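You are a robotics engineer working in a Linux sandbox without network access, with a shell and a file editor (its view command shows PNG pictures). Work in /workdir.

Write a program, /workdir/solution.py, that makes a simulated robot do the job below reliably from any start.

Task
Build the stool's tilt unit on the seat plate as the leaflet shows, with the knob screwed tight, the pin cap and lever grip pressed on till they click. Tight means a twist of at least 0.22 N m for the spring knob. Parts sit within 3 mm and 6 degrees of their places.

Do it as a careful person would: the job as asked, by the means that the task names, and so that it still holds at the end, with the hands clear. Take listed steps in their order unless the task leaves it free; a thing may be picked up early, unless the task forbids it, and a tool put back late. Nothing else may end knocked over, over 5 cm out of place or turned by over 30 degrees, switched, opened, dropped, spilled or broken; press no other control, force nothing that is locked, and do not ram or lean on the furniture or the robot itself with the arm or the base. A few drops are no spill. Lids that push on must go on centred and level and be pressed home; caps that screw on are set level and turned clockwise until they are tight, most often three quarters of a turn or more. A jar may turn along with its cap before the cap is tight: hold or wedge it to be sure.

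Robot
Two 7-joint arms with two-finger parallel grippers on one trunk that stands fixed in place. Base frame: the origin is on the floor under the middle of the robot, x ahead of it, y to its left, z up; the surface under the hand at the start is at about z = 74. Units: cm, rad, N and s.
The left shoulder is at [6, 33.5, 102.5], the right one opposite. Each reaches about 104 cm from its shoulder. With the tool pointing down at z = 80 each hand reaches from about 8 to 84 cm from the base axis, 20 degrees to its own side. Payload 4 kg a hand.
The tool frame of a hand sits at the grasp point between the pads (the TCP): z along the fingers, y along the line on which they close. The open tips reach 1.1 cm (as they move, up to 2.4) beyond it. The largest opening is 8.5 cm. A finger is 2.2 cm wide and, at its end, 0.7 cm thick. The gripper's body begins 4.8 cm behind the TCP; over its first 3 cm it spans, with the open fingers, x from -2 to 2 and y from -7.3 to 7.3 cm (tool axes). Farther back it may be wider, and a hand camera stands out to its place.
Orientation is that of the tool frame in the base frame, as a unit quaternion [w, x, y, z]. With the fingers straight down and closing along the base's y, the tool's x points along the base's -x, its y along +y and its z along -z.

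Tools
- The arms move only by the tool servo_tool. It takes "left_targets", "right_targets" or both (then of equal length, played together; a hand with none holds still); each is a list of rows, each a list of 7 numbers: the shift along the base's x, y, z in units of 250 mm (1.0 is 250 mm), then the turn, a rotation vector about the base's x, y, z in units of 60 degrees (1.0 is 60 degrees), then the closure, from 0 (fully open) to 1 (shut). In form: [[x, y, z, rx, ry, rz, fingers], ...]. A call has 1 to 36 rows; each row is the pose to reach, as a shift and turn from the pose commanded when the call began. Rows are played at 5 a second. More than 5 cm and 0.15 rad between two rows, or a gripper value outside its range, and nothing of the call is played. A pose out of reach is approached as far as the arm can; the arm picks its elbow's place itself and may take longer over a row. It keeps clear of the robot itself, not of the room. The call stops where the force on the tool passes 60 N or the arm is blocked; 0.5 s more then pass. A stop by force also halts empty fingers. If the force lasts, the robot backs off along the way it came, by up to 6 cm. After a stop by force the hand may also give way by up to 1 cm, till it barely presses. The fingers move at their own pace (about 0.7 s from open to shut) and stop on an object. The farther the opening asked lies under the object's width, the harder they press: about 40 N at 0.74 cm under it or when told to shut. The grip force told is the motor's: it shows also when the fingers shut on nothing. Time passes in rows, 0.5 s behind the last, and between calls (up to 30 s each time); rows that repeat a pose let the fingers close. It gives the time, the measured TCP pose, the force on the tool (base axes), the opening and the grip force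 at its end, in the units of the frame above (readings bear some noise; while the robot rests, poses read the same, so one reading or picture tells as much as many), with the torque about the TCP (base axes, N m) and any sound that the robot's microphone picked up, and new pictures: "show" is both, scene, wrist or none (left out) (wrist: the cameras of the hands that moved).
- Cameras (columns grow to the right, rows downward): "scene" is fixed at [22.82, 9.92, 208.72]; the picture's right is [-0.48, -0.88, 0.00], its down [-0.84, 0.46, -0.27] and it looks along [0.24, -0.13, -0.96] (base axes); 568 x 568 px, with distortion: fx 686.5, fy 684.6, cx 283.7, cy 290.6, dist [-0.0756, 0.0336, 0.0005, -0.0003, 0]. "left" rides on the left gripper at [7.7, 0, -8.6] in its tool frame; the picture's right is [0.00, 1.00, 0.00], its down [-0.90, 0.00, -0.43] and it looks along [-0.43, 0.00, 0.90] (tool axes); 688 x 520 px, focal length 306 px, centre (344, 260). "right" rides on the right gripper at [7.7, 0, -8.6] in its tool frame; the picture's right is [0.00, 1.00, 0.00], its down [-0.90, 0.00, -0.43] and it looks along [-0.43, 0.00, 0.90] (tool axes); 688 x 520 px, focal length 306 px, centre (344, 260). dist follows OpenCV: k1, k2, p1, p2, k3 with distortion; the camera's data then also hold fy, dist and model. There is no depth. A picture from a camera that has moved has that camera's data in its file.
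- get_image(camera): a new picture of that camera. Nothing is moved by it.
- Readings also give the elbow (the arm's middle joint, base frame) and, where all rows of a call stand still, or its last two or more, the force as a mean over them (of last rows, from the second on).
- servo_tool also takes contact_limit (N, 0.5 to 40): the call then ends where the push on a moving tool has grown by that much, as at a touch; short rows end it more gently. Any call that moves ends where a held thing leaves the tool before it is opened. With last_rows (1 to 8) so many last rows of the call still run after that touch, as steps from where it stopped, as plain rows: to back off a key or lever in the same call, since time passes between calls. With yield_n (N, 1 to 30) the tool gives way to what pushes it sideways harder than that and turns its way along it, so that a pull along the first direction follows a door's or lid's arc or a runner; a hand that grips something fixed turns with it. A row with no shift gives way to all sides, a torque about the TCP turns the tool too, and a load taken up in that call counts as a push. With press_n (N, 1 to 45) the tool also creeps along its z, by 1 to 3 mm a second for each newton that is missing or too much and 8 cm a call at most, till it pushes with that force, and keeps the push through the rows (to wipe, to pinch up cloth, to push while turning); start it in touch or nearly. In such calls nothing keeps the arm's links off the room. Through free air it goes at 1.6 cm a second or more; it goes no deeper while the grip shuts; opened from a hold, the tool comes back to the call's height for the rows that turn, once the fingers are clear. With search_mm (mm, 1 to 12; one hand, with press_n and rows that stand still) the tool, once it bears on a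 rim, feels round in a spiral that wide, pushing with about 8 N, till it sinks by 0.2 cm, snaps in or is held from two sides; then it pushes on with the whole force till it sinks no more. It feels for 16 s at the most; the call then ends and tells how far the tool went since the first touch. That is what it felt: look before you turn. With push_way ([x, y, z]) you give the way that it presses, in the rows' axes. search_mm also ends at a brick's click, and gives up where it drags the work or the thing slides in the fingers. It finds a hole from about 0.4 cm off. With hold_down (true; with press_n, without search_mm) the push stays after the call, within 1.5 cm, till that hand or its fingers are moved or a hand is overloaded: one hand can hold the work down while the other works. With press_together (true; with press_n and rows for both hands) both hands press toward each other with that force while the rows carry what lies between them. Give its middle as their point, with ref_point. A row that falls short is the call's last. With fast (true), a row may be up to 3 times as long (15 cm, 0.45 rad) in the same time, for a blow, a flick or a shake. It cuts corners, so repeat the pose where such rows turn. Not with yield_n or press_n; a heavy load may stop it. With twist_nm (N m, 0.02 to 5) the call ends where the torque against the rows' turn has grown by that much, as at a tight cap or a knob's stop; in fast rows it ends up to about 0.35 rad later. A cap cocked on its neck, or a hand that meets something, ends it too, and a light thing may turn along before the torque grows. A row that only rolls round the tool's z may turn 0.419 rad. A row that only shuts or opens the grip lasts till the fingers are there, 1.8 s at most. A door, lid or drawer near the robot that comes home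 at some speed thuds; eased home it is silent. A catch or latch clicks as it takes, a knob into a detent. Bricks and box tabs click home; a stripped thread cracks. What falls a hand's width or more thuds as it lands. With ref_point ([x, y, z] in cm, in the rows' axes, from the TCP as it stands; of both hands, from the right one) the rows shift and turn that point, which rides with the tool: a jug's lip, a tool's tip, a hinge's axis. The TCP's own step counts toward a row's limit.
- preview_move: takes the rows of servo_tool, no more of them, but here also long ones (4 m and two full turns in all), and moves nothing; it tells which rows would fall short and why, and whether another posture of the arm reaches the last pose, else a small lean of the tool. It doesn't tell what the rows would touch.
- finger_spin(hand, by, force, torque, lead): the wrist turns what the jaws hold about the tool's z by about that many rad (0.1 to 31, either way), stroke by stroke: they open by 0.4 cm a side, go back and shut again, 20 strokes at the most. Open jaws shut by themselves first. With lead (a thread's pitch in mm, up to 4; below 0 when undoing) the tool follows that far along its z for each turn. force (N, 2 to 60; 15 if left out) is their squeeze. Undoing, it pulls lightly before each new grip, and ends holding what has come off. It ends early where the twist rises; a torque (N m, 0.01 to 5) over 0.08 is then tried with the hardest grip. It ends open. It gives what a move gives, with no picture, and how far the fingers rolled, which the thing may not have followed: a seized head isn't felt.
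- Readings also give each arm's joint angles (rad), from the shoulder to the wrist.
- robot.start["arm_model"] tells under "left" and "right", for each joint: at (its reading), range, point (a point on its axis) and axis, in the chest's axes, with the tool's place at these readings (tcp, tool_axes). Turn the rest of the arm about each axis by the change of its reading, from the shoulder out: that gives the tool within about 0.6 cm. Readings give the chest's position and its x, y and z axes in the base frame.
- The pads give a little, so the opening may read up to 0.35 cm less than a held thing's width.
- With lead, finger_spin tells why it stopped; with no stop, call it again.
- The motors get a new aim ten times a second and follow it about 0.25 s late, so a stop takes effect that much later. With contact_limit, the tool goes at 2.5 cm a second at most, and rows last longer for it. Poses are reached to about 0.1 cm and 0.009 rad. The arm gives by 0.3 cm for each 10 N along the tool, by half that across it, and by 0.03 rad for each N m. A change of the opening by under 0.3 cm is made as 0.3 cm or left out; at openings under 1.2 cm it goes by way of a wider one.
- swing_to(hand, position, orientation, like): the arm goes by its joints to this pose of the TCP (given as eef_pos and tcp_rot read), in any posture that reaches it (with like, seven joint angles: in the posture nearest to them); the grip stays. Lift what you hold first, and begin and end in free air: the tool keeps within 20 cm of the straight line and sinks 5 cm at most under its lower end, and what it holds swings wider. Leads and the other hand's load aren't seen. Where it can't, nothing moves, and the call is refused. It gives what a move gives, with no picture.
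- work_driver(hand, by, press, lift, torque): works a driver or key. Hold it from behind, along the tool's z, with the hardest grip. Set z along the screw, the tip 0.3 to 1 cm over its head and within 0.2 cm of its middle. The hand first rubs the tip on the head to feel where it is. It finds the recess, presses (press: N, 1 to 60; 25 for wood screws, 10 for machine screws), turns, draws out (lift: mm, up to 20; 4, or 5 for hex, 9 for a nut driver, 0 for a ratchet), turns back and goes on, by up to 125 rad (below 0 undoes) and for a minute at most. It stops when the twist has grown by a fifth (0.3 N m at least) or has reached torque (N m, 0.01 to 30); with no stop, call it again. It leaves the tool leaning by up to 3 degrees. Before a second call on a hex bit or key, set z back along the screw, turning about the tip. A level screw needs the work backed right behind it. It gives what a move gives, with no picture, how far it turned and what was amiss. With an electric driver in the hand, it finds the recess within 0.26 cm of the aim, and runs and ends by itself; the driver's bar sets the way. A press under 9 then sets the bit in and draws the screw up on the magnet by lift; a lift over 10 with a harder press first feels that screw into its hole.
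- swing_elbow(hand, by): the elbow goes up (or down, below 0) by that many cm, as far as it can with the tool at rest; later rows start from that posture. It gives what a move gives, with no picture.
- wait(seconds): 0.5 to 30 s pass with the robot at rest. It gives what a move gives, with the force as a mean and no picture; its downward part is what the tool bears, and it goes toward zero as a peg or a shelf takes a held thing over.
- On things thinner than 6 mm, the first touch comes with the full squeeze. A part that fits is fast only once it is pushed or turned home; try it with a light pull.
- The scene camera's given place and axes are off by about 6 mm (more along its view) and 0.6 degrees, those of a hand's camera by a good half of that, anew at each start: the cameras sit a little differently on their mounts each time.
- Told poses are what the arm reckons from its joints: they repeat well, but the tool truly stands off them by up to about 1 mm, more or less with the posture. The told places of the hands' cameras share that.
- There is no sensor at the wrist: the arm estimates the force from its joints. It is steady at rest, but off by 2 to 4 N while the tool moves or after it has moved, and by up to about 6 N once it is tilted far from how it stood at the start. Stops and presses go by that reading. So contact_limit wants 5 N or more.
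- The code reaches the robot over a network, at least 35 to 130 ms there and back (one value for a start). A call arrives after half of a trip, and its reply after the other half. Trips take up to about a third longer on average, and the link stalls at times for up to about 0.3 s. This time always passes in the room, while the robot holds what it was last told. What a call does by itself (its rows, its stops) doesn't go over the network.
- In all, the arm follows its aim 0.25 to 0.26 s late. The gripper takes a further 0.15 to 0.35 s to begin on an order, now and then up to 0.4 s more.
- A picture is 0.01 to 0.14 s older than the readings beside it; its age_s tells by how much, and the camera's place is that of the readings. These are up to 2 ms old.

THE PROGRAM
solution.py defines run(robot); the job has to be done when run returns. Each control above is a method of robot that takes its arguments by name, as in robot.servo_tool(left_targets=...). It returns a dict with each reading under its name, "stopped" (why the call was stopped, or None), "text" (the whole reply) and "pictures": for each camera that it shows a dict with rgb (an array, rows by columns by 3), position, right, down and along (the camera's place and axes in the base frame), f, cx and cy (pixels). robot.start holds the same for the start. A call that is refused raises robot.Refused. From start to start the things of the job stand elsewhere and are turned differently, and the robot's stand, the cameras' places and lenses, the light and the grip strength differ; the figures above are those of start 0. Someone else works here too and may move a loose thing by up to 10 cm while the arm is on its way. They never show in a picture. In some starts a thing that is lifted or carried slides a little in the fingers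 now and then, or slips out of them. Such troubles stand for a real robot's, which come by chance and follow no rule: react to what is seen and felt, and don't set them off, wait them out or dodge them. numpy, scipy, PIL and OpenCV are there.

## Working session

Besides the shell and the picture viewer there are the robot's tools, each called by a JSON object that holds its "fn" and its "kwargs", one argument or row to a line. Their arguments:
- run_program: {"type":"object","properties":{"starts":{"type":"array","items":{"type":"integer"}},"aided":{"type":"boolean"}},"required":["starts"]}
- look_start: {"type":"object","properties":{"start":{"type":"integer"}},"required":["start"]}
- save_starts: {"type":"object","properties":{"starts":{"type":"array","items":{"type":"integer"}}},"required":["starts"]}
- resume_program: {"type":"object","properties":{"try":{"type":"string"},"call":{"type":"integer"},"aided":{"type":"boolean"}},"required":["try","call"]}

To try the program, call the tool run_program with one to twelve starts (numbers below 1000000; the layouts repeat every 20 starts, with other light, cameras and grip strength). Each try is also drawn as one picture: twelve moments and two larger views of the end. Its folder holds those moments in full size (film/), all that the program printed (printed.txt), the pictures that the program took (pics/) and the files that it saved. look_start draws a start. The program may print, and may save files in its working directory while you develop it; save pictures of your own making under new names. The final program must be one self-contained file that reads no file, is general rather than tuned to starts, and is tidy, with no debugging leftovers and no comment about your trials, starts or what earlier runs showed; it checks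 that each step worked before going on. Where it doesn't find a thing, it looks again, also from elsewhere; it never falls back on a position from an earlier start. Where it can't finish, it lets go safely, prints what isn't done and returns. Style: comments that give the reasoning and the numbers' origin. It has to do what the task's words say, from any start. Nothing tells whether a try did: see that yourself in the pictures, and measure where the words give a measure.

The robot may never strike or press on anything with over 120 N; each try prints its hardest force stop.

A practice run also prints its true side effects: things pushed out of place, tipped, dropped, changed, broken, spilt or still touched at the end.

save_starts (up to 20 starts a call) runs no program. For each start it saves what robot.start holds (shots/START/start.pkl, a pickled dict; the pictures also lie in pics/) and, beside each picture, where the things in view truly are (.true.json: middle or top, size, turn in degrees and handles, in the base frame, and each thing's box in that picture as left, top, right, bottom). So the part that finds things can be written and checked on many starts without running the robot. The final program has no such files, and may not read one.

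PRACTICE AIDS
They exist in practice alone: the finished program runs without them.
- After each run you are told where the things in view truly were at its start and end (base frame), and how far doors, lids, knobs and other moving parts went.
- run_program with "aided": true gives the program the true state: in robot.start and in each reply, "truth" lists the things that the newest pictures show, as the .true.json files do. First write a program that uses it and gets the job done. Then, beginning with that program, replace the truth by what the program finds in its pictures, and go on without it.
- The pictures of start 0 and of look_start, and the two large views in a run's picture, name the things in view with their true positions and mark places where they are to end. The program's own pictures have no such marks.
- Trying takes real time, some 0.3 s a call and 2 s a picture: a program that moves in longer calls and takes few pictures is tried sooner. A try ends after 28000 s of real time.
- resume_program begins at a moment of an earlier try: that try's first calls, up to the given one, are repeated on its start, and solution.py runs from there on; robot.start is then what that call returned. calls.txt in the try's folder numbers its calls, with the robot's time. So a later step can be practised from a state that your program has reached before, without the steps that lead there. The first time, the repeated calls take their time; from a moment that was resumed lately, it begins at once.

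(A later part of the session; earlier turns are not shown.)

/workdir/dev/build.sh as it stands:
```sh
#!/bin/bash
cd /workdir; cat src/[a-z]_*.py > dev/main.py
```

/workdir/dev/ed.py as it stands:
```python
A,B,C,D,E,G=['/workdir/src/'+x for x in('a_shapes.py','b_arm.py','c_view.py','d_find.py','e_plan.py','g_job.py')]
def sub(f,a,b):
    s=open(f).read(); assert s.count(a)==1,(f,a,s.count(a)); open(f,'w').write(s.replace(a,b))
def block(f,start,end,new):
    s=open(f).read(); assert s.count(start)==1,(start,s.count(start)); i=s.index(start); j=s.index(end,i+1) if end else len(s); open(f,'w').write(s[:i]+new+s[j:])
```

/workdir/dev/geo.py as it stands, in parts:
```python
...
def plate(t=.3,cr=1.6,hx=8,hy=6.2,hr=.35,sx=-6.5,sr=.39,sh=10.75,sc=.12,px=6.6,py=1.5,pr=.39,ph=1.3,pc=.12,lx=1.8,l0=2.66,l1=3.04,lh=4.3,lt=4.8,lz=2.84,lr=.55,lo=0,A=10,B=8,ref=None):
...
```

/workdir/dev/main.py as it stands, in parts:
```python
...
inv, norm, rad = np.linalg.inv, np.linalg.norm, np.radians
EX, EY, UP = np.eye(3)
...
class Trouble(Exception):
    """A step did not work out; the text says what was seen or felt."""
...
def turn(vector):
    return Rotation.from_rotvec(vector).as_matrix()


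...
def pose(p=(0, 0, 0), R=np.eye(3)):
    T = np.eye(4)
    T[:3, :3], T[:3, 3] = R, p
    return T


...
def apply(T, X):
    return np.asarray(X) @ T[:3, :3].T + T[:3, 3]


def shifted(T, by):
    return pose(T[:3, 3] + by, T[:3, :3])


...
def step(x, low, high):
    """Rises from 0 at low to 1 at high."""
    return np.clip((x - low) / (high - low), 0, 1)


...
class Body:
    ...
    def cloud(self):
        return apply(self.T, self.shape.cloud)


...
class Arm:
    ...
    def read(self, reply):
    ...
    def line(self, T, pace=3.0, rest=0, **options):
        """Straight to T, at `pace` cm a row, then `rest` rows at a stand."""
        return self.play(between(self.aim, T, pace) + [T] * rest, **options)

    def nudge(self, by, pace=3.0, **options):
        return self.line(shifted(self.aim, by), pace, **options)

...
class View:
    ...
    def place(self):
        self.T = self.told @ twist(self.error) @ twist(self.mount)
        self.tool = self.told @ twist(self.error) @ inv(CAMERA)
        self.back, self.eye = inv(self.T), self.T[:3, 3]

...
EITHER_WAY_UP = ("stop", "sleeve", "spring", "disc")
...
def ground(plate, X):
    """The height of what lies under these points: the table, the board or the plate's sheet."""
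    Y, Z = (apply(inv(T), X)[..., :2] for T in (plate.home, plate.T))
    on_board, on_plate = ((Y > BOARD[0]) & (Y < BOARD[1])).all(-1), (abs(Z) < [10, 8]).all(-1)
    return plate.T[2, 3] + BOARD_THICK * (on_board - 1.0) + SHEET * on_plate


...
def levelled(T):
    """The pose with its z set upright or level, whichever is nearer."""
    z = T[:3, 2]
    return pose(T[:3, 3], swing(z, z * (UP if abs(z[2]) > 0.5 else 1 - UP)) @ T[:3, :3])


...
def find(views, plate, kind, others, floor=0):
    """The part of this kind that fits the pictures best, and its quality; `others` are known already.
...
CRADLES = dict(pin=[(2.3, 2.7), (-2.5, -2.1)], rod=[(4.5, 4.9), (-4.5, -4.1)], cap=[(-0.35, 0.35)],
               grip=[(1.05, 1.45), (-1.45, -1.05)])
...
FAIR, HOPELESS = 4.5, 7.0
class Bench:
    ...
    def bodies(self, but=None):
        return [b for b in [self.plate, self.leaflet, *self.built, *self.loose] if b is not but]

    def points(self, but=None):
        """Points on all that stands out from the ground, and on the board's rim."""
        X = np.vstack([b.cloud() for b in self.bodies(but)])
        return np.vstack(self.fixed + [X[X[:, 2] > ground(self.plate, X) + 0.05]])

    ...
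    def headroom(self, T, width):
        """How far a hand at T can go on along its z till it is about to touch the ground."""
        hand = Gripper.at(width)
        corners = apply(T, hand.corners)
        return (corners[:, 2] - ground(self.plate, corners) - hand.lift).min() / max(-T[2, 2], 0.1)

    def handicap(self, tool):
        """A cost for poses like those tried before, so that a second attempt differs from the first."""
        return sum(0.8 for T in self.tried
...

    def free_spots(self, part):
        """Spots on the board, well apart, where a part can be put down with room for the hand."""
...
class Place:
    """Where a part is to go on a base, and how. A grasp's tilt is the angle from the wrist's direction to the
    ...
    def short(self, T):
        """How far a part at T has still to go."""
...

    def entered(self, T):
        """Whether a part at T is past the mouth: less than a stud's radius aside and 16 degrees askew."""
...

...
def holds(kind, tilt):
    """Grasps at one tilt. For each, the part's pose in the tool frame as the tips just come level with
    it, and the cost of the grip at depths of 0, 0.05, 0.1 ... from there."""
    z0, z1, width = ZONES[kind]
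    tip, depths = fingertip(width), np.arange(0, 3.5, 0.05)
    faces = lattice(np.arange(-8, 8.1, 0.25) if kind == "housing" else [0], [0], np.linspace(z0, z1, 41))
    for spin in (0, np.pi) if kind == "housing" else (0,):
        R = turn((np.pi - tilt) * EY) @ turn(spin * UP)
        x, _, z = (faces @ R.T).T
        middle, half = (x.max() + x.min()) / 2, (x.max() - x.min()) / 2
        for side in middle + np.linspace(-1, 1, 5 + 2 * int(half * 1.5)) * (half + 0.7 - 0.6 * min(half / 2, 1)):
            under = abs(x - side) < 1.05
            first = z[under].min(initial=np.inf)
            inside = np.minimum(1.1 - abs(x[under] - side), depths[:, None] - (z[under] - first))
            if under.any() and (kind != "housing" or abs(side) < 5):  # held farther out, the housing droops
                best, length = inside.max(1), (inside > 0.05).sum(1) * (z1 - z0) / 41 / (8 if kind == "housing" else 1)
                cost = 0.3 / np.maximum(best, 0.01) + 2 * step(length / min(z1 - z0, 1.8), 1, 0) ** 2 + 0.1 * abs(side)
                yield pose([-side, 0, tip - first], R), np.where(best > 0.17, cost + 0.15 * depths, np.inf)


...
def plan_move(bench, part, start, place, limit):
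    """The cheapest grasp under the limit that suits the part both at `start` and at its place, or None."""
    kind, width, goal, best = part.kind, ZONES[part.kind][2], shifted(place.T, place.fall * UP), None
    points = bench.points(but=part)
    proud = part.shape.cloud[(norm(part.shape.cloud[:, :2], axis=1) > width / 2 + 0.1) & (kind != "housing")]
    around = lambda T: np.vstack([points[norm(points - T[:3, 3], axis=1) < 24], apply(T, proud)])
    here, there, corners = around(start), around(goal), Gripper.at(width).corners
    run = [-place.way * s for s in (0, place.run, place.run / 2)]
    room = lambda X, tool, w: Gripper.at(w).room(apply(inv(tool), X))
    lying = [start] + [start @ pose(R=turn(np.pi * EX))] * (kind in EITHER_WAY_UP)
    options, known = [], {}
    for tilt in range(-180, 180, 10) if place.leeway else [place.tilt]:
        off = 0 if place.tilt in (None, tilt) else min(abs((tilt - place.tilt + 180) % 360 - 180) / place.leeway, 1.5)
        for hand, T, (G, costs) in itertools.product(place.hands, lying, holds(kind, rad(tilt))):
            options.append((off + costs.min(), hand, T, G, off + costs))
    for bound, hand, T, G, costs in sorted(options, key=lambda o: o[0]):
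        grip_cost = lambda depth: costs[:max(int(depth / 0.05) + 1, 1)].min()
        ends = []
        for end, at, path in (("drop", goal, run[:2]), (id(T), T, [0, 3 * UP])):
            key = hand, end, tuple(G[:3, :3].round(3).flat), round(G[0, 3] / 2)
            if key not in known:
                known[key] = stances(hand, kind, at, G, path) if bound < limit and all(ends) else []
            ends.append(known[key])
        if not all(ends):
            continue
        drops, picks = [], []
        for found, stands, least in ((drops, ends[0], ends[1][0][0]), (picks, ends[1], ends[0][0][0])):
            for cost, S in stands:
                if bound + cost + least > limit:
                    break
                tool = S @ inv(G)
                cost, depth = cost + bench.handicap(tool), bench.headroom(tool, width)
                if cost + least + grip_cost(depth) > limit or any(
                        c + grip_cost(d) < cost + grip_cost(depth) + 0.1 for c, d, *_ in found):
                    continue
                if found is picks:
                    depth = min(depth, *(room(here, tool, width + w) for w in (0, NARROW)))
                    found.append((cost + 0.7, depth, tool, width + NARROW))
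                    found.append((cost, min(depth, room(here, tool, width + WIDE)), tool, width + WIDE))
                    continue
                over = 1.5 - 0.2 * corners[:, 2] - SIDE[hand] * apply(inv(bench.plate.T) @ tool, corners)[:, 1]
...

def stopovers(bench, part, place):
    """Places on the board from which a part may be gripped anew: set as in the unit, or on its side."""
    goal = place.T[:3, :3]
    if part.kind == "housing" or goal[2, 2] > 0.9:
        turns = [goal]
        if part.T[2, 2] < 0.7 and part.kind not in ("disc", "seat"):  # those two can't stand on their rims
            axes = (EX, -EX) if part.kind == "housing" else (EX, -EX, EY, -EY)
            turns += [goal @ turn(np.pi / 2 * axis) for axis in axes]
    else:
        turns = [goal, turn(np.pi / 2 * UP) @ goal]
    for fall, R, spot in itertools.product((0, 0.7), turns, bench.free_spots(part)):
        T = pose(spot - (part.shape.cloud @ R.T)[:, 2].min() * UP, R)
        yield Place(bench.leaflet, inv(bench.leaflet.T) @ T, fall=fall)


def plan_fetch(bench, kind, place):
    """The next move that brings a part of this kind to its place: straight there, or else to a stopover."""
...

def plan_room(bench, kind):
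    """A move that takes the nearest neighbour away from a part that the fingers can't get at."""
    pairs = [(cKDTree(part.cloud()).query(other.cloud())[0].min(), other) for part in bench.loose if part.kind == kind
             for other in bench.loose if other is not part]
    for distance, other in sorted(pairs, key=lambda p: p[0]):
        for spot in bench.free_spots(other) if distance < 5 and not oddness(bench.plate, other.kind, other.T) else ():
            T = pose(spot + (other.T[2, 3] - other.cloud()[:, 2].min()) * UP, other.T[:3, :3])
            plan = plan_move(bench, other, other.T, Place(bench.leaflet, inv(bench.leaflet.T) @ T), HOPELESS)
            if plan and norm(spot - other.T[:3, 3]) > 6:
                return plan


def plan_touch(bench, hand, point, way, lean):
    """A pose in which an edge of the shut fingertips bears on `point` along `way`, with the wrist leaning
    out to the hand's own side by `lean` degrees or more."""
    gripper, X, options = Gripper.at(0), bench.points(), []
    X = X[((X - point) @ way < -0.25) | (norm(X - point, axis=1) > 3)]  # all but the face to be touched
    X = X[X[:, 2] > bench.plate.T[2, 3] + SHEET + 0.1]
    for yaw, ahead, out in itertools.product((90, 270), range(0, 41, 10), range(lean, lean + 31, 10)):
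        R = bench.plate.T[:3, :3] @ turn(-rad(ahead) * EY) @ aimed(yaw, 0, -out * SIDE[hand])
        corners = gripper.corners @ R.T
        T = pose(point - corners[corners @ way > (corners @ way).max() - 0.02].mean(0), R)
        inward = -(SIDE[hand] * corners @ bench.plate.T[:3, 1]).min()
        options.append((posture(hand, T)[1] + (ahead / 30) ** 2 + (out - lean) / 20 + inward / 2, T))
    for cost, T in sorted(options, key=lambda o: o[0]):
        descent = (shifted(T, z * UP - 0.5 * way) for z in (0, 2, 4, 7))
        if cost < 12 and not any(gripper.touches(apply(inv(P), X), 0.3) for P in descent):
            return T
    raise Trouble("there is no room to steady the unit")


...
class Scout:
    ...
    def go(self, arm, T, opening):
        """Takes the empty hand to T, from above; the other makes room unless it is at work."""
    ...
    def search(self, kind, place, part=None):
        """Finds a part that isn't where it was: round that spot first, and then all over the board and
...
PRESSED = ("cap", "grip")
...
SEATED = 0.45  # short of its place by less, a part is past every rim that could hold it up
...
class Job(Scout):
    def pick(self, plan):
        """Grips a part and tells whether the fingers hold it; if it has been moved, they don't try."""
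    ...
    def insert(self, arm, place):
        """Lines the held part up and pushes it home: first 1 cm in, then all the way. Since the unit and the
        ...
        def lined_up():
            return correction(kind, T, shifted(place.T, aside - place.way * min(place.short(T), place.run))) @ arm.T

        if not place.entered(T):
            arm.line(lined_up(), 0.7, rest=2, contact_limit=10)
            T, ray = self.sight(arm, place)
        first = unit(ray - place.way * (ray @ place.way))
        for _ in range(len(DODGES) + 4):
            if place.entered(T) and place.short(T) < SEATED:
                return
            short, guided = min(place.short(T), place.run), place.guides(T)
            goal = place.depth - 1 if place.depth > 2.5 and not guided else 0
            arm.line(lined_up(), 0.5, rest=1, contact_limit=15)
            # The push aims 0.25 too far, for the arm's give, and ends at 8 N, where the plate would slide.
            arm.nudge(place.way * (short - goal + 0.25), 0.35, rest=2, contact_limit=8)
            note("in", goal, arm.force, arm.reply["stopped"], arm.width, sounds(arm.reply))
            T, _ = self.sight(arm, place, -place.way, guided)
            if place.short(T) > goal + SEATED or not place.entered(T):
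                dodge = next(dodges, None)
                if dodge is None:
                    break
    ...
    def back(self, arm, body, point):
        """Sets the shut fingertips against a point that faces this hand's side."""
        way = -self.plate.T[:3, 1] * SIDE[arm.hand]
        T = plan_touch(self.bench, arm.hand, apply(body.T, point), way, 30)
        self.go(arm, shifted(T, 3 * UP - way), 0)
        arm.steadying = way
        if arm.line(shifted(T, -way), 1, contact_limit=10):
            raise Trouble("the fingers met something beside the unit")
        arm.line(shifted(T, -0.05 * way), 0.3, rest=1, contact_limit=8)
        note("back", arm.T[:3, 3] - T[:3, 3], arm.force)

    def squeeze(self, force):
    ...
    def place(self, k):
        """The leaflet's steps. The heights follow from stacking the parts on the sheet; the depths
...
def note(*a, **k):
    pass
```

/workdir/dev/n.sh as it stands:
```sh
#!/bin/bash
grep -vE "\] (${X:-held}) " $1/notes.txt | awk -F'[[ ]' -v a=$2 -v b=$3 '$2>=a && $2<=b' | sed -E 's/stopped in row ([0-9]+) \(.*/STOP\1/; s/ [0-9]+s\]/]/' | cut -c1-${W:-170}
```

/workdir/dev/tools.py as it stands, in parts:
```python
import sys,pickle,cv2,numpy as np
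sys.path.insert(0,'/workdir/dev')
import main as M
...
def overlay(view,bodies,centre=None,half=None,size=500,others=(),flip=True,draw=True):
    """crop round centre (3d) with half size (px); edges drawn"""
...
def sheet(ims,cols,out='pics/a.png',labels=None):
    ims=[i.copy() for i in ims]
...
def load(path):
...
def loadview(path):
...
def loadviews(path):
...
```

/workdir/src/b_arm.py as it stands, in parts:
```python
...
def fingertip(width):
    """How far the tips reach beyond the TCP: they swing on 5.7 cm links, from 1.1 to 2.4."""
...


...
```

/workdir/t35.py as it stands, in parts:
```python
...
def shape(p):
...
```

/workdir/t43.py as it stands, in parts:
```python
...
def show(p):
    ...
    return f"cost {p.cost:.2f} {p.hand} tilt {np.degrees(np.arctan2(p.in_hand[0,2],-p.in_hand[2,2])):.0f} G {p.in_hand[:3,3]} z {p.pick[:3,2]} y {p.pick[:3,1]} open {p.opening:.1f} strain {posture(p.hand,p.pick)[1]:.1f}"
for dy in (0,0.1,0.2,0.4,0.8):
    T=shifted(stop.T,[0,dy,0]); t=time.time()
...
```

```bash
cd /workdir && python - <<'EOF'
import sys; sys.path.insert(0,'dev')
from tools import *
from main import *
d='runs/030_start147'; ims=[]; L=[]
for n in (170,173,176,227,230,233,401,404):
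    v,b=loadview(f'{d}/v{n:03d}.pkl'); ims.append(overlay(v,b,half=55,size=280)); L.append(n)
sheet(ims,4,labels=L)
EOF
for d in runs/028_* runs/030_*; do grep -E "sight cap|placed cap|\] in " $d/notes.txt | grep -A3 -m2 "sight cap" | tail -3 | sed -E 's/.*\] in 0 (\[[^]]*\]) (None|stopped).*/\1 \2/; s/.*short/short/; s/.*placed cap/pl/; s/<o.*//' | tr '\n' ' ' | tr -s ' '; echo; done | cut -c1-110
```

```text
[-2.4 -4.1 -1.3] None short -0.03 pl [ 0.03 -0.18 0.02] 0.52 0.7 
[ 0.7 -5.3 1.5] None short 0.01 pl [ 0.04 -0.25 0.06] 0.55 0.71 
[-2.6 -4. 0.3] None short 0.05 pl [ 0.02 -0.21 0.05] 0.44 0.74 
[-1.5 -3. 1. ] None short -0.12 pl [-0.06 -0.31 0.13] 0.74 0.81 
[ 0.2 -0.7 0.1] None short -0.06 pl [ 0.01 -0.17 0.03] 0.63 0.7 
[-2.9 -5.9 1.3] None short -0.09 pl [ 0.01 -0.12 0.1 ] 0.55 0.78 
[-0.6 -5.9 0.8] None short 0.03 pl [ 0.05 -0.22 0.04] 0.62 0.73 
[-4.3 -2.9 1.5] None short -0.04 pl [-0.03 -0.13 0.09] 0.53 0.78 
[-2.3 -6.6 2.3] None short 0.13 pl [ 0.02 -0.22 0.03] 0.67 0.74 
[-1.3 -4.9 2.8] None short 0.03 pl [ 0.01 -0.09 0.04] 0.78 0.77 
[-2.4 -3.4 0.9] None short -0.11 pl [-0.1 -0.15 0.01] 0.5 0.69 
[-1.2 -5. -0.4] None short -0.02 pl [-0.04 -0.03 0.03] 0.43 0.73 
[-1.1 -2.7 1.3] None short -0.05 pl [ 0.03 -0.16 0.05] 0.5 0.72 
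[ 0.1 -3.5 1.4] None short 0.0 pl [ 0.01 -0.11 0.03] 0.58 0.78 
[-1.8 -1.1 -0.3] stopped short 0.43 pl [-0.05 0.08 -0.2 ] 0.2 0.16 
[ 0.9 -3.2 1.6] None short -0.01 pl [ 0.1 -0.13 0.02] 0.74 0.74 
[ 0.2 -4.2 -0.4] None short -0.04 pl [ 0.02 -0.21 0.04] 0.55 0.73 
[ 0.8 -1. -1.2] stopped short 0.15 pl [ 0.04 -0.08 -0.02] 0.76 0.74 
[-3. -4.1 1.5] None short -0.02 pl [-0.1 -0.21 0.07] 0.61 0.72 
[-1.6 -4.6 1.8] None short 0.04 pl [ 0.01 -0.04 0. ] 0.56 0.74 
[ 0.7 -3.4 1.5] None short 0.05 pl [ 0.08 -0.15 0.05] 0.55 0.72 
[-1.3 -4.1 2.8] None short -0.13 pl [ 0.04 -0.04 0.07] 0.41 0.8 
[-1.3 -2.7 -0.9] stopped short 0.14 pl [ 0.01 -0.16 0.12] 0.53 0.82 
```

View /workdir/pics/a.png

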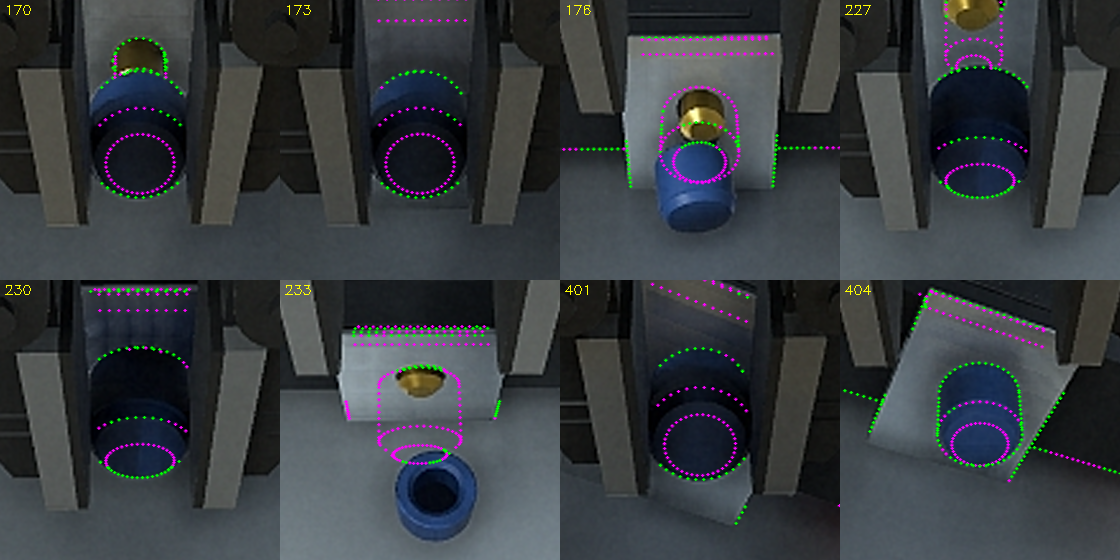

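```bash
cd /workdir && d=runs/030_start147; awk '/^## /{p=($2>=222&&$2<=224)||$2==172} p' $d/log.txt | grep -vE "joint|elbow|chest|moment|grasp_force|_tcp_rot|^t:|width" | cut -c1-330; grep -h "\] back" runs/028_*/notes.txt runs/030_*/notes.txt | sed -E 's/.*back \[([^]]*)\].*/\1/' | awk '{n=sqrt($1*$1+$2*$2+$3*$3); if(n>0.2) print; c++} END{print c" backs"}'; X="held|unit|hover|carried" bash dev/n.sh runs/030_start101 70 140 | sed -E 's/ +/ /g; s/in hand //' | grep -A16 -m1 "STEP 1" | cut -c1-110
```

```text
## 172 servo_tool {'right_targets': '8 rows to [-0.01, 2.05, -0.0, 0.0, 0.0, 0.0, 0.91]', 'contact_limit': 8} stopped=stopped in row 7 (right hand): the force on the tool changed by as much as was asked; the commanded pose now lies on the row's line, as far along as the tool got
left_eef_pos: [68.27, 6.79, 79.38]
left_wrist_force: [2.6, -1.9, 1.9]
right_eef_pos: [68.26, -6.19, 79.83]
right_wrist_force: [-1.8, -1.1, -0.3]
stopped in row 7 (right hand): the force on the tool changed by as much as was asked; the commanded pose now lies on the row's line, as far along as the tool got
## 222 servo_tool {'left_targets': '6 rows to [0.0, 0.0, -11.08, 0.0, 0.0, 0.0, 1.0]'} stopped=None
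left_eef_pos: [68.17, 7.34, 82.37]
left_wrist_force: [0.1, 0.6, 3.0]
left_mean force: [0.22, 0.38, 2.34]
right_eef_pos: [68.25, -9.56, 80.77]
right_wrist_force: [0.1, 1.2, 0.4]
right_mean force: [0.01, 1.16, 0.55]
## 223 servo_tool {'left_targets': '4 rows to [0.0, 0.0, -3.0, 0.0, 0.0, 0.0, 1.0]', 'contact_limit': 10} stopped=None
left_eef_pos: [68.35, 7.35, 80.11]
left_wrist_force: [-1.8, 0.8, 12.1]
right_eef_pos: [68.23, -9.55, 80.79]
right_wrist_force: [0.0, 1.3, 0.5]
## 224 servo_tool {'left_targets': '6 rows to [-0.12, -0.95, -0.74, 0.49, 0.29, -0.13, 1.0]', 'contact_limit': 8} stopped=stopped in row 4 (left hand): the force on the tool changed by as much as was asked; the commanded pose now lies on the row's line, as far along as the tool got
left_eef_pos: [68.39, 7.32, 80.06]
left_wrist_force: [1.8, -0.4, 2.9]
right_eef_pos: [68.25, -9.56, 80.78]
right_wrist_force: [-0.4, 1.2, 0.8]
stopped in row 4 (left hand): the force on the tool changed by as much as was asked; the commanded pose now lies on the row's line, as far along as the tool got
0.16 0.97 0.69
117 backs
[113] == STEP 1 right stop 
[118] put [-0.02 0.04 0.2 ] [ 1.3 -0.3 2.5] 
[136] search stop 0.71 [ 0.19 0.19 -0.19] [-0. -0. 1.] 
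[136] plan stop left 1.26 [-0.4 0. 2.25] [ 0.34 0. -0.94] True 
```

```bash
cd /workdir && d=runs/030_start101; X="held|unit|carried" bash dev/n.sh $d 60 113 | sed -E 's/ +/ /g; s/in hand //; s/ <o.*//' | grep -A30 -m1 "STEP 1" | cut -c1-90; python - <<'EOF'
import sys,glob,re; sys.path.insert(0,'dev')
from tools import *
from main import *
d='runs/030_start101'; ims=[]; L=[]
t=open(d+'/notes.txt').read(); t=t[t.index('STEP 1'):]
ns=[int(n) for n in re.findall(r'\[(\d+) \d+s\] sight stop',t)][:6]
for n in ns:
    v,b=loadview(f'{d}/v{n:03d}.pkl'); ims.append(overlay(v,b,half=48,size=220)); L.append(n)
sheet(ims,6,labels=L)
EOF
```

```text
[65] == STEP 1 right stop 
[65] plan stop left 1.26 [-0.4 0. 2.25] [ 0.34 0. -0.94] True 
[69] hover stop [-0. 0.02 0. ] 0.73
[72] grip 1.79 1.98 6.0 [0.1 0. 3.8] 
[76] sight stop [-0.05 0.02 -0.03] [-0.02 -0.08 -0.01] 0.72 short 3.42
[78] sight stop [-0.01 0.01 -0. ] [ 0.01 -0.02 0. ] 0.68 short 1.55
[80] in 0 [2.1 0.7 0.1] STOP6
[81] sight stop [-0.03 0.01 -0.02] [ 0.02 -23.27 -0.09] 0.64 short 0.53
[83] sight stop [-0.01 -0.01 -0. ] [ 0.05 -0.07 0.05] 0.69 short 1.66
[85] in 0 [ 2.3 1.7 -0.2] STOP4
[86] sight stop [ 0.01 -0.01 0.01] [ 0.03 -0.16 0.03] 0.58 short 0.95
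[88] sight stop [-0.01 0.01 -0.01] [ 0.03 -0.16 0.03] 0.67 short 1.56
[90] in 0 [ 2.5 -0.2 1.4] STOP5
[91] sight stop [0. 0. 0.] [-0.05 0.3 -0.06] 0.7 short 1.12
[93] sight stop [-0. -0. -0.] [ 0.01 -0.23 0.02] 0.72 short 1.73
[95] in 0 [2.7 0.8 1.8] STOP6
[96] sight stop [0. 0.01 0. ] [-0.03 0.09 -0.03] 0.72 short 0.62
[98] sight stop [ 0. -0.01 0. ] [ 0.01 -0.07 0.01] 0.68 short 1.49
[100] in 0 [ 2.7 -1.4 0.8] STOP4
[101] sight stop [-0. -0.01 -0. ] [-0.02 0.03 -0.02] 0.71 short 1.24
[103] sight stop [-0. -0. -0.] [ 0.01 -0.25 0.02] 0.7 short 1.85
[105] in 0 [1.6 0.6 1.5] STOP5
[106] sight stop [0. 0.01 0. ] [-0.11 0.08 -0.11] 0.7 short 0.64
[108] sight stop [ 0. -0.01 0. ] [ 0.01 -0.06 0.01] 0.69 short 1.44
[110] in 0 [ 1.6 -0.3 1.5] STOP5
[111] sight stop [-0. 0.01 -0. ] [-0.09 0.01 -0.09] 0.7 short 0.86
[113] TROUBLE the stop does not go in [[], []] 
[113] == STEP 1 right stop 
```

View /workdir/pics/a.png

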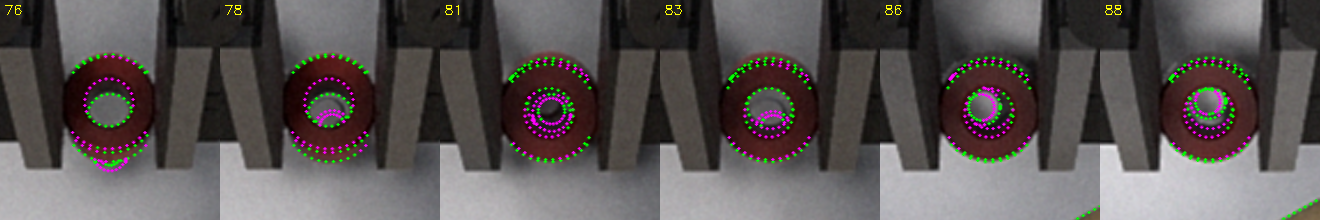

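```bash
cd /workdir && cat > /tmp/e2.py <<'EOF'
import sys; sys.path.insert(0,'/workdir/dev')
from ed import *
block(E,'def plan_room(','def plan_touch(','''def plan_room(bench, kind):
    """For a part that the fingers can't get at well: a move that takes a near neighbour to a free spot, or
    else the part itself, in however scant a grasp."""
    parts = [part for part in bench.loose if part.kind == kind]
    gap = lambda other: min(cKDTree(part.cloud()).query(other.cloud())[0].min() for part in parts)
    near = sorted((other for other in bench.loose if other not in parts and gap(other) < 5), key=gap)
    for part in near + parts:
        R, limit = levelled(part.T)[:3, :3], HOPELESS * (2 if part in parts else 1)
        for spot in bench.free_spots(part):
            plan = norm(spot - part.T[:3, 3]) > 6 and plan_move(bench, part, part.T, set_down(bench, part, spot, R), limit)
            if plan:
                return plan


''')
sub(E,'''def stopovers(bench, part, place):''','''def set_down(bench, part, spot, R, fall=0):
    """The place of a part that stands on the board at this spot, turned by R."""
    T = pose(spot - (part.shape.cloud @ R.T)[:, 2].min() * UP, R)
    return Place(bench.leaflet, inv(bench.leaflet.T) @ T, fall=fall)


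def stopovers(bench, part, place):''')
sub(E,'''        T = pose(spot - (part.shape.cloud @ R.T)[:, 2].min() * UP, R)
        yield Place(bench.leaflet, inv(bench.leaflet.T) @ T, fall=fall)
''','''        yield set_down(bench, part, spot, R, fall)
''')
sub(E,'''        for spot in bench.free_spots(part):
            plan = norm(spot - part.T[:3, 3]) > 6 and plan_move(bench, part, part.T, set_down(bench, part, spot, R), limit)
            if plan:
                return plan
''','''        for spot in bench.free_spots(part):
            plan = plan_move(bench, part, part.T, set_down(bench, part, spot, R), limit)
            if plan and norm(spot - part.T[:3, 3]) > 6:
                return plan
''')
sub(G,'''            if place.entered(T) and place.short(T) < SEATED:
                return
''','''            if place.entered(T) and place.short(T) < SEATED:
                if kind in PRESSED and place.short(T) > 0.1:  # let go only half way on, the cap would drop off
                    arm.nudge(place.way * place.short(T), 0.35, rest=2)
                return
''')
sub(G,'''        if arm.line(shifted(T, -way), 1, contact_limit=10):
            raise Trouble("the fingers met something beside the unit")
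        arm.line(shifted(T, -0.05 * way), 0.3, rest=1, contact_limit=8)
        note("back", arm.T[:3, 3] - T[:3, 3], arm.force)
''','''        if not arm.line(shifted(T, -way), 1, rest=1, contact_limit=10):
            arm.line(shifted(T, -0.05 * way), 0.3, rest=1, contact_limit=8)
        note("back", arm.T[:3, 3] - T[:3, 3], arm.force)
        if norm(arm.T[:3, 3] - T[:3, 3]) > SEATED + 0.15:
            raise Trouble("the fingers met something beside the unit")
''')
EOF
python /tmp/e2.py && bash dev/build.sh && cat >> t43.py <<'EOF'
for dy in (0,-0.1,-0.2):
    T0=stop.T; stop.T=shifted(T0,[0,dy,0]); t=time.time(); print(dy,'fetch',show(plan_fetch(b,'stop',place)),round(time.time()-t)); print('   room',show(plan_room(b,'stop')),round(time.time()-t)); stop.T=T0
EOF
sed -i 's/for dy in (0,0.1,0.2,0.4,0.8)/for dy in ()/' t43.py; python t43.py; grep "search stop" runs/030_start336/notes.txt | head -3; python - <<'EOF'
import sys; sys.path.insert(0,'/workdir/dev')
from tools import *
from main import *
job=load('/workdir/runs/030_start336/state111_step2.pkl'); views=loadviews('/workdir/runs/030_start336/vs132.pkl'); b=job.bench
stop=[p for p in b.loose if p.kind=='stop'][0]
p,s=find(views,job.plate,'stop',b.bodies(but=stop)); print(apply(inv(job.plate.home),p.T[:3,3]))
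EOF
```

```text
[17.12  32.    -0.055] [81.744 28.264 74.875] [64.644 -3.747 74.93 ]
[17.17 31.92 -0.4 ]
0 fetch cost 4.95 left tilt 40 G [-0.444  0.     2.53 ] z [ 0.166 -0.621 -0.766] y [-0.966 -0.259  0.   ] open 4.2 strain 1.9 8
   room cost 4.95 left tilt 40 G [-0.444  0.     2.53 ] z [ 0.166 -0.621 -0.766] y [-0.966 -0.259  0.   ] open 4.2 strain 1.9 9
-0.1 fetch None 7
   room None 10
-0.2 fetch None 7
   room None 10
[55 322s] search stop 0.72 [-0.02 -0.05 -0.03] [-0.04  0.2   0.98] 
[132 502s] search stop 0.7 [ 0.07 -0.07 -0.32] [-0. -0.  1.] 
[148 546s] search stop 0.72 [-0.01  0.01  0.  ] [-0. -0.  1.] 
[17.165 31.928 -0.376]
```

```bash
cd /workdir && cat > t44.py <<'EOF'
exec(open('t43.py').read().split('for dy in ()')[0])
pl=next(stopovers(b,stop,place))
for dy in (0,-0.1):
  for deg in (6,9,12):
    for name,ax in (('+y',EY),('-y',-EY)):
        T=pose(stop.T[:3,3]+[0,dy,0],turn(rad(deg)*ax)@stop.T[:3,:3]); print(dy,deg,name,show(plan_move(b,stop,T,pl,14)))
EOF
python t44.py | cut -c1-150
```

```text
[17.12  32.    -0.055] [81.744 28.264 74.875] [64.644 -3.747 74.93 ]
[17.17 31.92 -0.4 ]
0 6 +y None
0 6 -y cost 3.68 left tilt 0 G [0.7   0.    2.229] z [ 0.105 -0.    -0.995] y [-0.995  0.    -0.105] open 4.2 strain 3.7
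0 9 +y None
0 9 -y cost 1.88 left tilt 0 G [0.7   0.    2.329] z [ 0.156 -0.    -0.988] y [-0.988  0.    -0.156] open 4.2 strain 0.6
0 12 +y None
0 12 -y cost 1.61 left tilt 0 G [0.7   0.    2.379] z [ 0.208 -0.    -0.978] y [-0.978  0.    -0.208] open 4.2 strain 0.0
-0.1 6 +y None
-0.1 6 -y cost 3.70 left tilt 0 G [0.7   0.    2.229] z [ 0.105 -0.    -0.995] y [-0.995  0.    -0.105] open 4.2 strain 3.7
-0.1 9 +y None
-0.1 9 -y cost 1.88 left tilt 0 G [-0.7    0.     2.329] z [ 0.156  0.    -0.988] y [ 0.988 -0.     0.156] open 4.2 strain 0.6
-0.1 12 +y None
-0.1 12 -y cost 1.61 left tilt 0 G [0.7   0.    2.379] z [ 0.208 -0.    -0.978] y [-0.978  0.    -0.208] open 4.2 strain 0.0
```

```bash
cd /workdir && cat > /tmp/e3.py <<'EOF'
import sys; sys.path.insert(0,'/workdir/dev')
from ed import *
sub(E,'''    lying = [start] + [start @ pose(R=turn(np.pi * EX))] * (kind in EITHER_WAY_UP)
''','''    lying = [(0, start)] + [(0, start @ pose(R=turn(np.pi * EX)))] * (kind in EITHER_WAY_UP)
    if place.tilt is None and abs(start[2, 2]) > 0.8 and kind != "housing":
        # Far out the hand has to lean. Gripped 10 degrees askew, a small part still suits a stopover.
        lying += [(1, pose(T[:3, 3], turn(rad(-10) * EY) @ T[:3, :3])) for _, T in lying]
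''')
sub(E,'''        for hand, T, (G, costs) in itertools.product(place.hands, lying, holds(kind, rad(tilt))):
            options.append((off + costs.min(), hand, T, G, off + costs))
''','''        for hand, (askew, T), (G, costs) in itertools.product(place.hands, lying, holds(kind, rad(tilt))):
            options.append((off + askew + costs.min(), hand, T, G, off + askew + costs))
''')
EOF
python /tmp/e3.py && bash dev/build.sh && python t43.py | tail -6 | cut -c1-140; cat > solution.py <<'EOF'
import sys; sys.path.insert(0,'/workdir/dev'); import full
from main import *
def run(robot):
    import main as M
    place=M.Job.place
    def only(self,k):
        if k>2: raise M.Trouble('test ends here')
        return place(self,k)
    M.Job.place=only
    full.go(robot,111,'/workdir/runs/030_start336/state111_step2.pkl')
EOF
```

```text
0 fetch cost 2.66 left tilt 0 G [0.7   0.    2.329] z [ 0.174 -0.    -0.985] y [-0.985  0.    -0.174] open 4.2 strain 0.3 2
   room cost 2.66 left tilt 0 G [0.7   0.    2.329] z [ 0.174 -0.    -0.985] y [-0.985  0.    -0.174] open 4.2 strain 0.3 3
-0.1 fetch cost 2.66 left tilt 0 G [0.7   0.    2.329] z [ 0.174 -0.    -0.985] y [-0.985  0.    -0.174] open 4.2 strain 0.3 2
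   room cost 2.66 left tilt 0 G [0.7   0.    2.329] z [ 0.174 -0.    -0.985] y [-0.985  0.    -0.174] open 4.2 strain 0.3 3
-0.2 fetch cost 2.66 left tilt 0 G [-0.7    0.     2.329] z [ 0.174  0.    -0.985] y [ 0.985 -0.     0.174] open 4.2 strain 0.3 2
   room cost 2.66 left tilt 0 G [-0.7    0.     2.329] z [ 0.174  0.    -0.985] y [ 0.985 -0.     0.174] open 4.2 strain 0.3 3
```

{"fn": "resume_program", "kwargs": {
  "try": "030_start336",
  "call": 111
}}

```text
start 336: the program ran to its end; ended at 469 s after 70 calls; force stops 0; side effects: none; picture: runs/031_start336/film.png
truly, at the start (base frame, cm): rubber stop middle [47.4, 0.8, 75.4], turned 174.0 degrees; rubber stop middle [81.8, 28.4, 74.7], turned 119.0 degrees; rubber stop middle [50.8, -13.2, 75.4], turned -114.0 degrees; rocker housing middle [51.4, 22.5, 76.4], turned 62.0 degrees; pivot pin middle [75.6, 17.7, 76.8], turned 0.0 degrees; lift sleeve middle [69.2, -28.1, 76.9], turned -138.0 degrees; spring seat middle [47.1, -33.8, 75.6], turned 137.0 degrees; coil spring middle [70.3, -22.1, 76.9], turned 133.0 degrees; spring disc middle [78.2, -19.7, 76.0], turned -90.0 degrees; lever rod middle [50.7, -23.7, 76.8], turned -180.0 degrees; pin cap middle [56.1, -28.9, 76.8], turned 0.0 degrees; spring knob middle [83.4, -35.4, 76.0], turned 28.0 degrees; lever grip middle [56.1, -19.6, 76.8], turned 0.0 degrees; orange t-shirt middle [66.8, -53.4, 76.4], its own corners (two of the hem, then the upper outer ends) [[48.0, -53.8, 74.2], [64.3, -50.7, 74.1], [56.7, -44.9, 74.1], [66.2, -65.3, 76.5]], the middle of its top edge [66.2, -49.4, 78.8], 21% lying open; seat plate middle [64.7, -3.7, 80.3], turned -90.0 degrees; tilt kit board middle [75.7, -3.7, 75.4], turned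 -90.0 degrees
truly, at the end (base frame, cm): rubber stop middle [71.3, -5.2, 75.8], turned 20.0 degrees; rubber stop middle [71.3, -2.2, 75.8], turned 96.0 degrees; rubber stop middle [58.2, -3.7, 75.8], turned -9.0 degrees; rocker housing middle [51.4, 22.5, 76.4], turned 62.0 degrees; pivot pin middle [75.6, 17.7, 76.8], turned 0.0 degrees; lift sleeve middle [69.2, -28.1, 76.9], turned -138.0 degrees; spring seat middle [47.1, -33.8, 75.6], turned 137.0 degrees; coil spring middle [70.3, -22.1, 76.9], turned 133.0 degrees; spring disc middle [78.2, -19.7, 76.0], turned -90.0 degrees; lever rod middle [50.7, -23.7, 76.8], turned -180.0 degrees; pin cap middle [56.1, -28.9, 76.8], turned 0.0 degrees; spring knob middle [83.4, -35.4, 76.0], turned 28.0 degrees; lever grip middle [56.1, -19.6, 76.8], turned 0.0 degrees; orange t-shirt middle [66.8, -53.4, 76.4], its own corners (two of the hem, then the upper outer ends) [[48.0, -53.8, 74.2], [64.3, -50.7, 74.1], [56.7, -44.9, 74.1], [66.2, -65.3, 76.5]], the middle of its top edge [66.2, -49.4, 78.8], 21% lying open
```

```bash
cd /workdir; X="held|unit|carried" bash dev/n.sh runs/031_start336 0 400 | sed -E 's/ +/ /g; s/in hand //; s/ <o.*//' | cut -c1-100
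```

```text
[111] == STEP 2 left stop 
[111] plan stop left 2.27 [-0.8 0. 2.45] [ 0.34 0. -0.94] True 
[115] hover stop [-0.04 -0.01 0. ] 0.82
[119] grip 1.65 1.98 0.3 [-0.6 0. 0.9] 
[133] search stop 0.71 [ 0.1 -0.04 -0.32] [-0. -0. 1.] 
[133] plan stop left 2.66 [-0.7 0. 2.33] [ 0. 0. -1.] [-16. 4. 0.5] 
[137] hover stop [ 0.02 -0.06 0.01] 0.77
[140] grip 1.87 1.98 6.4 [ 0.3 -0.7 1.1] 
[145] put [ 0.03 -0.04 0.05] [-0.5 -0.8 3.6] 
[159] search stop 0.75 [-0.15 -0.14 -0.06] [-0. -0. 1.] 
[159] plan stop right 1.26 [-0.4 0. 2.25] [ 0.34 0. -0.94] True 
[164] hover stop [ 0.14 -0. 0. ] 0.78
[167] grip 1.85 1.98 6.2 [ 0.5 -0.7 1.2] 
[171] sight stop [-0.03 0.02 -0.02] [0.09 0.1 0.03] 0.72 short 3.51
[173] sight stop [-0. -0. 0.] [0.05 0.23 0.02] 0.7 short 1.47
[175] in 0 [-1.6 -1.5 5.8] None 2.0 [] 
[176] sight stop [-0. -0.01 -0.01] [0.01 0.56 0. ] 0.66 short 0.04
[179] placed stop [ 0.06 -0.01 0.24] 1.02 0.79
[179] == STEP 3 housing 
[179] GAVE UP test ends here 
```

```bash
cd /workdir && cat > t45.py <<'EOF'
"""planner Monte Carlo: part moved (<=10 cm, same attitude) or dropped (on the way to the unit, any attitude)"""
import sys; sys.path.insert(0,'dev')
from tools import *
from main import *
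import glob,time,re
def case(seed):
    rng=np.random.default_rng(seed)
    f=STATES[rng.integers(len(STATES))]; k=int(re.search(r'step(\d+)',f).group(1))
    job=load(f); b=job.bench; kind,place=job.place(k)
    parts=[p for p in b.loose if p.kind==kind]
    if not parts: return None
    part=parts[rng.integers(len(parts))]; drop=rng.random()<0.6 or kind in CRADLES
    for other in parts:
        if other is not part: b.loose.remove(other)
    X=b.points(but=part); tree=cKDTree(X[:,:2][X[:,2]>job.plate.T[2,3]+0.3])
    for _ in range(200):
        if drop:
            s=rng.random()**1.5; p=part.T[:3,3]*(1-s)+place.T[:3,3]*s+np.r_[rng.normal(0,2,2),0]
            side=[turn(np.pi/2*EX)]; up=[np.eye(3)]; down=[turn(np.pi*EX)]
            R=dict(stop=up*3+side,housing=up*4+side,pin=side,cap=side*2+up+down,sleeve=up+side,seat=up*3+down,spring=up+side,disc=up,knob=up*3+down,rod=side,grip=side)[kind]
            R=turn(rng.uniform(0,7)*UP)@R[rng.integers(len(R))]
        else:
            a=rng.uniform(0,7); p=part.T[:3,3]+10*rng.random()**0.5*np.array([np.cos(a),np.sin(a),0]); R=levelled(part.T)[:3,:3]
        C=part.shape.cloud@R.T+p; g=ground(job.plate,C); q=apply(inv(job.plate.home),C)
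        if g.max()-g.min()>0.01 or tree.query(C[:,:2])[0].min()<0.2 or q[:,1].max()>34 or q[:,0].min()<-22 or ((q[:,0]>19.5)&(abs(q[:,1])<22)).any(): continue
        p[2]+=g.max()-C[:,2].min(); part.T=pose(p,R); return job,k,kind,place,part,drop,f
STATES=sorted(glob.glob('runs/028_start*/state*_step*.pkl')+glob.glob('runs/030_start*/state*_step*.pkl'))
if __name__=='__main__':
  for seed in map(int,sys.argv[1:]):
    c=case(seed)
    if not c: continue
    job,k,kind,place,part,drop,f=c; t=time.time()
    p=plan_fetch(job.bench,kind,place); how='fetch'
    if not p: p=plan_room(job.bench,kind); how='room'
    print(seed,f.split('/')[1][4:],kind,'drop' if drop else 'moved',apply(inv(job.plate.home),part.T[:3,3]).round(1),part.T[:3,2].round(1),'x%.0f'%part.T[0,3],(how,round(p.cost,1),p.part.kind,p.place is place) if p else 'NONE',f'{time.time()-t:.0f}s',flush=True)
EOF
export OMP_NUM_THREADS=1 OPENBLAS_NUM_THREADS=1; (timeout 560 python t45.py $(seq 0 2 700) > /tmp/m0 2>&1 &); timeout 560 python t45.py $(seq 1 2 700) > /tmp/m1 2>&1; sleep 3; cat /tmp/m0 /tmp/m1 | wc -l; cat /tmp/m0 /tmp/m1 | grep -E "NONE|room|Error" | sed -E 's/np.float64//; s/ +/ /g' | cut -c1-120
```

```text
176
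14 start57 seat drop [-16.9 -3. 0.7] [-0. 0. -1.] x48 ('room', (0.4), 'seat', False) 24s
16 start101 disc drop [ 15. -11.9 0.2] [0. 0. 1.] x80 NONE 25s
18 start263 disc moved [ 12.4 -13.4 0.2] [-0. 0. 1.] x77 NONE 25s
36 start73 stop drop [ 3.1 -0.5 1.4] [-0.4 0.9 0. ] x68 ('room', (0.8), 'stop', False) 42s
54 start67 pin drop [14.2 19.9 0.9] [-0. 1. 0.] x82 NONE 46s
56 start71 disc drop [ 8.4 -11.1 0.1] [0. 0. 1.] x77 NONE 26s
74 start59 disc drop [ 13.9 -16.4 0.2] [0. 0. 1.] x78 ('room', (0.6), 'knob', False) 22s
100 start217 disc drop [ 14.8 -17.7 0.2] [0. 0. 1.] x79 NONE 25s
110 start147 stop drop [-3. 3.7 1.4] [-0.1 -1. 0. ] x65 ('room', (2.4), 'stop', False) 53s
120 start67 disc drop [ 9.6 -10.5 0.2] [0. 0. 1.] x78 NONE 27s
130 start192 disc drop [ 10.6 -13.2 0.2] [0. 0. 1.] x75 NONE 28s
39 start315 disc drop [ 10.8 -17.6 0.1] [0. 0. 1.] x79 NONE 24s
53 start217 cap drop [ -8.8 -23.7 0.9] [-1. 0. 0.] x56 ('room', (0.7), 'rod', False) 44s
97 start57 housing drop [-5.3 19.9 2.6] [ 0.4 -0.9 0. ] x59 NONE 6s
167 start217 disc moved [ 11. -19.1 0.2] [ 0. -0. 1.] x76 NONE 27s
197 start288 disc moved [ 17.1 -15.8 0.2] [0. 0. 1.] x85 NONE 24s
```

```bash
cd /workdir && cat > /tmp/e4.py <<'EOF'
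import sys; sys.path.insert(0,'/workdir/dev')
from ed import *
sub(E,'''                cost, depth = cost + bench.handicap(tool), bench.headroom(tool, width)
''','''                cost += bench.handicap(tool)
                depth = bench.headroom(tool, width) + 0.1 * (kind == "disc")  # so thin that the tips must touch down
''')
sub(E,'''    goal = place.T[:3, :3]
    if part.kind == "housing" or goal[2, 2] > 0.9:
        turns = [goal]
        if part.T[2, 2] < 0.7 and part.kind not in ("disc", "seat"):  # those two can't stand on their rims
            axes = (EX, -EX) if part.kind == "housing" else (EX, -EX, EY, -EY)
            turns += [goal @ turn(np.pi / 2 * axis) for axis in axes]
    else:
        turns = [goal, turn(np.pi / 2 * UP) @ goal]
''','''    goal = place.T[:3, :3]
    turns = [goal] if goal[2, 2] > 0.9 else [goal, turn(np.pi / 2 * UP) @ goal]
    # On their sides the disc and the seat would not stand, and the housing could not be gripped.
    if part.T[2, 2] < 0.7 and part.kind in ("stop", "sleeve", "spring", "knob"):
        turns += [goal @ turn(np.pi / 2 * axis) for axis in (EX, -EX, EY, -EY)]
''')
EOF
python /tmp/e4.py && bash dev/build.sh && sed -i "s/^STATES=sorted(\(.*\))$/import os\nSTATES=[f for f in sorted(\1) if re.search('step('+os.environ.get('K','\\\\\\\\d+')+').pkl',f)]/" t45.py && grep -n "STATES=" t45.py; cat /tmp/m0 /tmp/m1 | grep -E "(seat|knob) drop.* -1\.\]" | sed -E 's/np.float64//; s/ +/ /g' | cut -c1-110; export OMP_NUM_THREADS=1 OPENBLAS_NUM_THREADS=1; (K='9' timeout 150 python t45.py $(seq 1000 1060) > /tmp/m2 2>&1; K='4' timeout 400 python t45.py $(seq 2000 2200) > /tmp/m3 2>&1 ) & K='5|11|12' timeout 555 python t45.py $(seq 3000 3400) > /tmp/m4 2>&1; wait; cat /tmp/m2 /tmp/m3 /tmp/m4 | awk '{print $3}' | sort | uniq -c |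 tr '\n' ' '; echo; cat /tmp/m2 /tmp/m3 /tmp/m4 | grep -E "NONE|room|Error" | sed -E 's/np.float64//; s/ +/ /g' | cut -c1-120
```

```text
28:STATES=[f for f in sorted(glob.glob('runs/028_start*/state*_step*.pkl')+glob.glob('runs/030_start*/state*_step*.pkl')) if re.search('step('+os.environ.get('K','\\d+')+').pkl',f)]
14 start57 seat drop [-16.9 -3. 0.7] [-0. 0. -1.] x48 ('room', (0.4), 'seat', False) 24s
     43 cap      51 disc      50 grip      26 pin      56 rod 
1005 start73 disc moved [16.5 -9.6 0.1] [0. 0. 1.] x81 NONE 22s
1008 start71 disc moved [14. -6.1 0.1] [0. 0. 1.] x82 NONE 20s
1025 start192 disc moved [ 15.7 -11.4 0.2] [-0. -0. 1.] x80 NONE 22s
1026 start147 disc drop [ 12.5 -13.3 0.2] [0. 0. 1.] x81 NONE 21s
1029 start101 disc moved [ 17.6 -14.6 0.2] [ 0. -0. 1.] x82 NONE 22s
2011 start170 pin drop [ 8.2 18.2 0.9] [ 1. -0.2 0. ] x73 NONE 53s
3062 start71 cap drop [ -8.6 -23.4 0.9] [ 1. -0.2 0. ] x60 ('room', (1.0), 'rod', False) 51s
```

```bash
cd /workdir && cat > /tmp/e5.py <<'EOF'
import sys; sys.path.insert(0,'/workdir/dev')
from ed import *
sub(E,'''np.where(best > 0.17, cost + 0.15 * depths, np.inf)''','''np.where(best > least, cost + 0.15 * depths, np.inf)''')
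sub(E,'''    tip, depths = fingertip(width), np.arange(0, 3.5, 0.05)
''','''    tip, depths = fingertip(width), np.arange(0, 3.5, 0.05)
    least = min(0.17, (z1 - z0) / 3)  # how far the pads have to overlap the part, for the arm's error of 0.1
''')
sub(E,'''    # On their sides the disc and the seat would not stand, and the housing could not be gripped.
    if part.T[2, 2] < 0.7 and part.kind in ("stop", "sleeve", "spring", "knob"):
        turns += [goal @ turn(np.pi / 2 * axis) for axis in (EX, -EX, EY, -EY)]
''','''    # The seat can't stand on its rim, but from 60 degrees it falls the right way up.
    tip = dict(stop=90, sleeve=90, spring=90, knob=90, seat=60).get(part.kind)
    if tip and part.T[2, 2] < 0.7:
        turns += [goal @ turn(rad(tip) * axis) for axis in (EX, -EX, EY, -EY)]
''')
EOF
python /tmp/e5.py && bash dev/build.sh; cat > t46.py <<'EOF'
from t45 import *
for s,k in ((170,7),(238,7),(170,10),(238,10)):
    job=load(glob.glob(f'runs/030_start{s}/state*_step{k}.pkl')[0]); kind,place=job.place(k); part=[p for p in job.bench.loose if p.kind==kind][0]
    part.T=part.T@pose(R=turn(np.pi*EX)); part.T[2,3]+=job.plate.T[2,3]-part.cloud()[:,2].min(); t=time.time()
    p=plan_fetch(job.bench,kind,place)
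    print(s,kind,part.T[:3,3],p and (round(p.cost,1),p.hand,p.pick[:3,2],p.drop[:3,2],p.place.T[:3,2],p.place.fall),round(time.time()-t),flush=True)
EOF
export OMP_NUM_THREADS=1 OPENBLAS_NUM_THREADS=1; (K=9 python t45.py 1005 1008 1025 1026 1029 | sed -E 's/np.float64//; s/ +/ /g' > /tmp/m2 &) ; timeout 500 python t46.py; cat /tmp/m2
```

```text
170 seat [ 49.262 -11.291  75.571] None 173
238 seat [ 72.455 -19.439  75.581] None 167
170 knob [ 80.97  -28.363  76.211] (np.float64(2.6), 'right', array([ 0.504,  0.704, -0.5  ]), array([ 0.224, -0.5  , -0.837]), array([-0., -1., -0.]), 0) 12
238 knob [ 86.072 -29.931  76.22 ] (np.float64(3.5), 'right', array([ 0.572,  0.65 , -0.5  ]), array([ 0.331, -0.501, -0.8  ]), array([-0.001, -1.   ,  0.001]), 0) 12
1005 start73 disc moved [16.5 -9.6 0.1] [0. 0. 1.] x81 ('fetch', (3.2), 'disc', True) 1s
1008 start71 disc moved [14. -6.1 0.1] [0. 0. 1.] x82 ('fetch', (3.3), 'disc', True) 1s
1025 start192 disc moved [ 15.7 -11.4 0.2] [-0. -0. 1.] x80 ('fetch', (3.2), 'disc', True) 1s
1026 start147 disc drop [ 12.5 -13.3 0.2] [0. 0. 1.] x81 ('fetch', (3.4), 'disc', True) 1s
1029 start101 disc moved [ 17.6 -14.6 0.2] [ 0. -0. 1.] x82 ('fetch', (3.2), 'disc', True) 1s
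```

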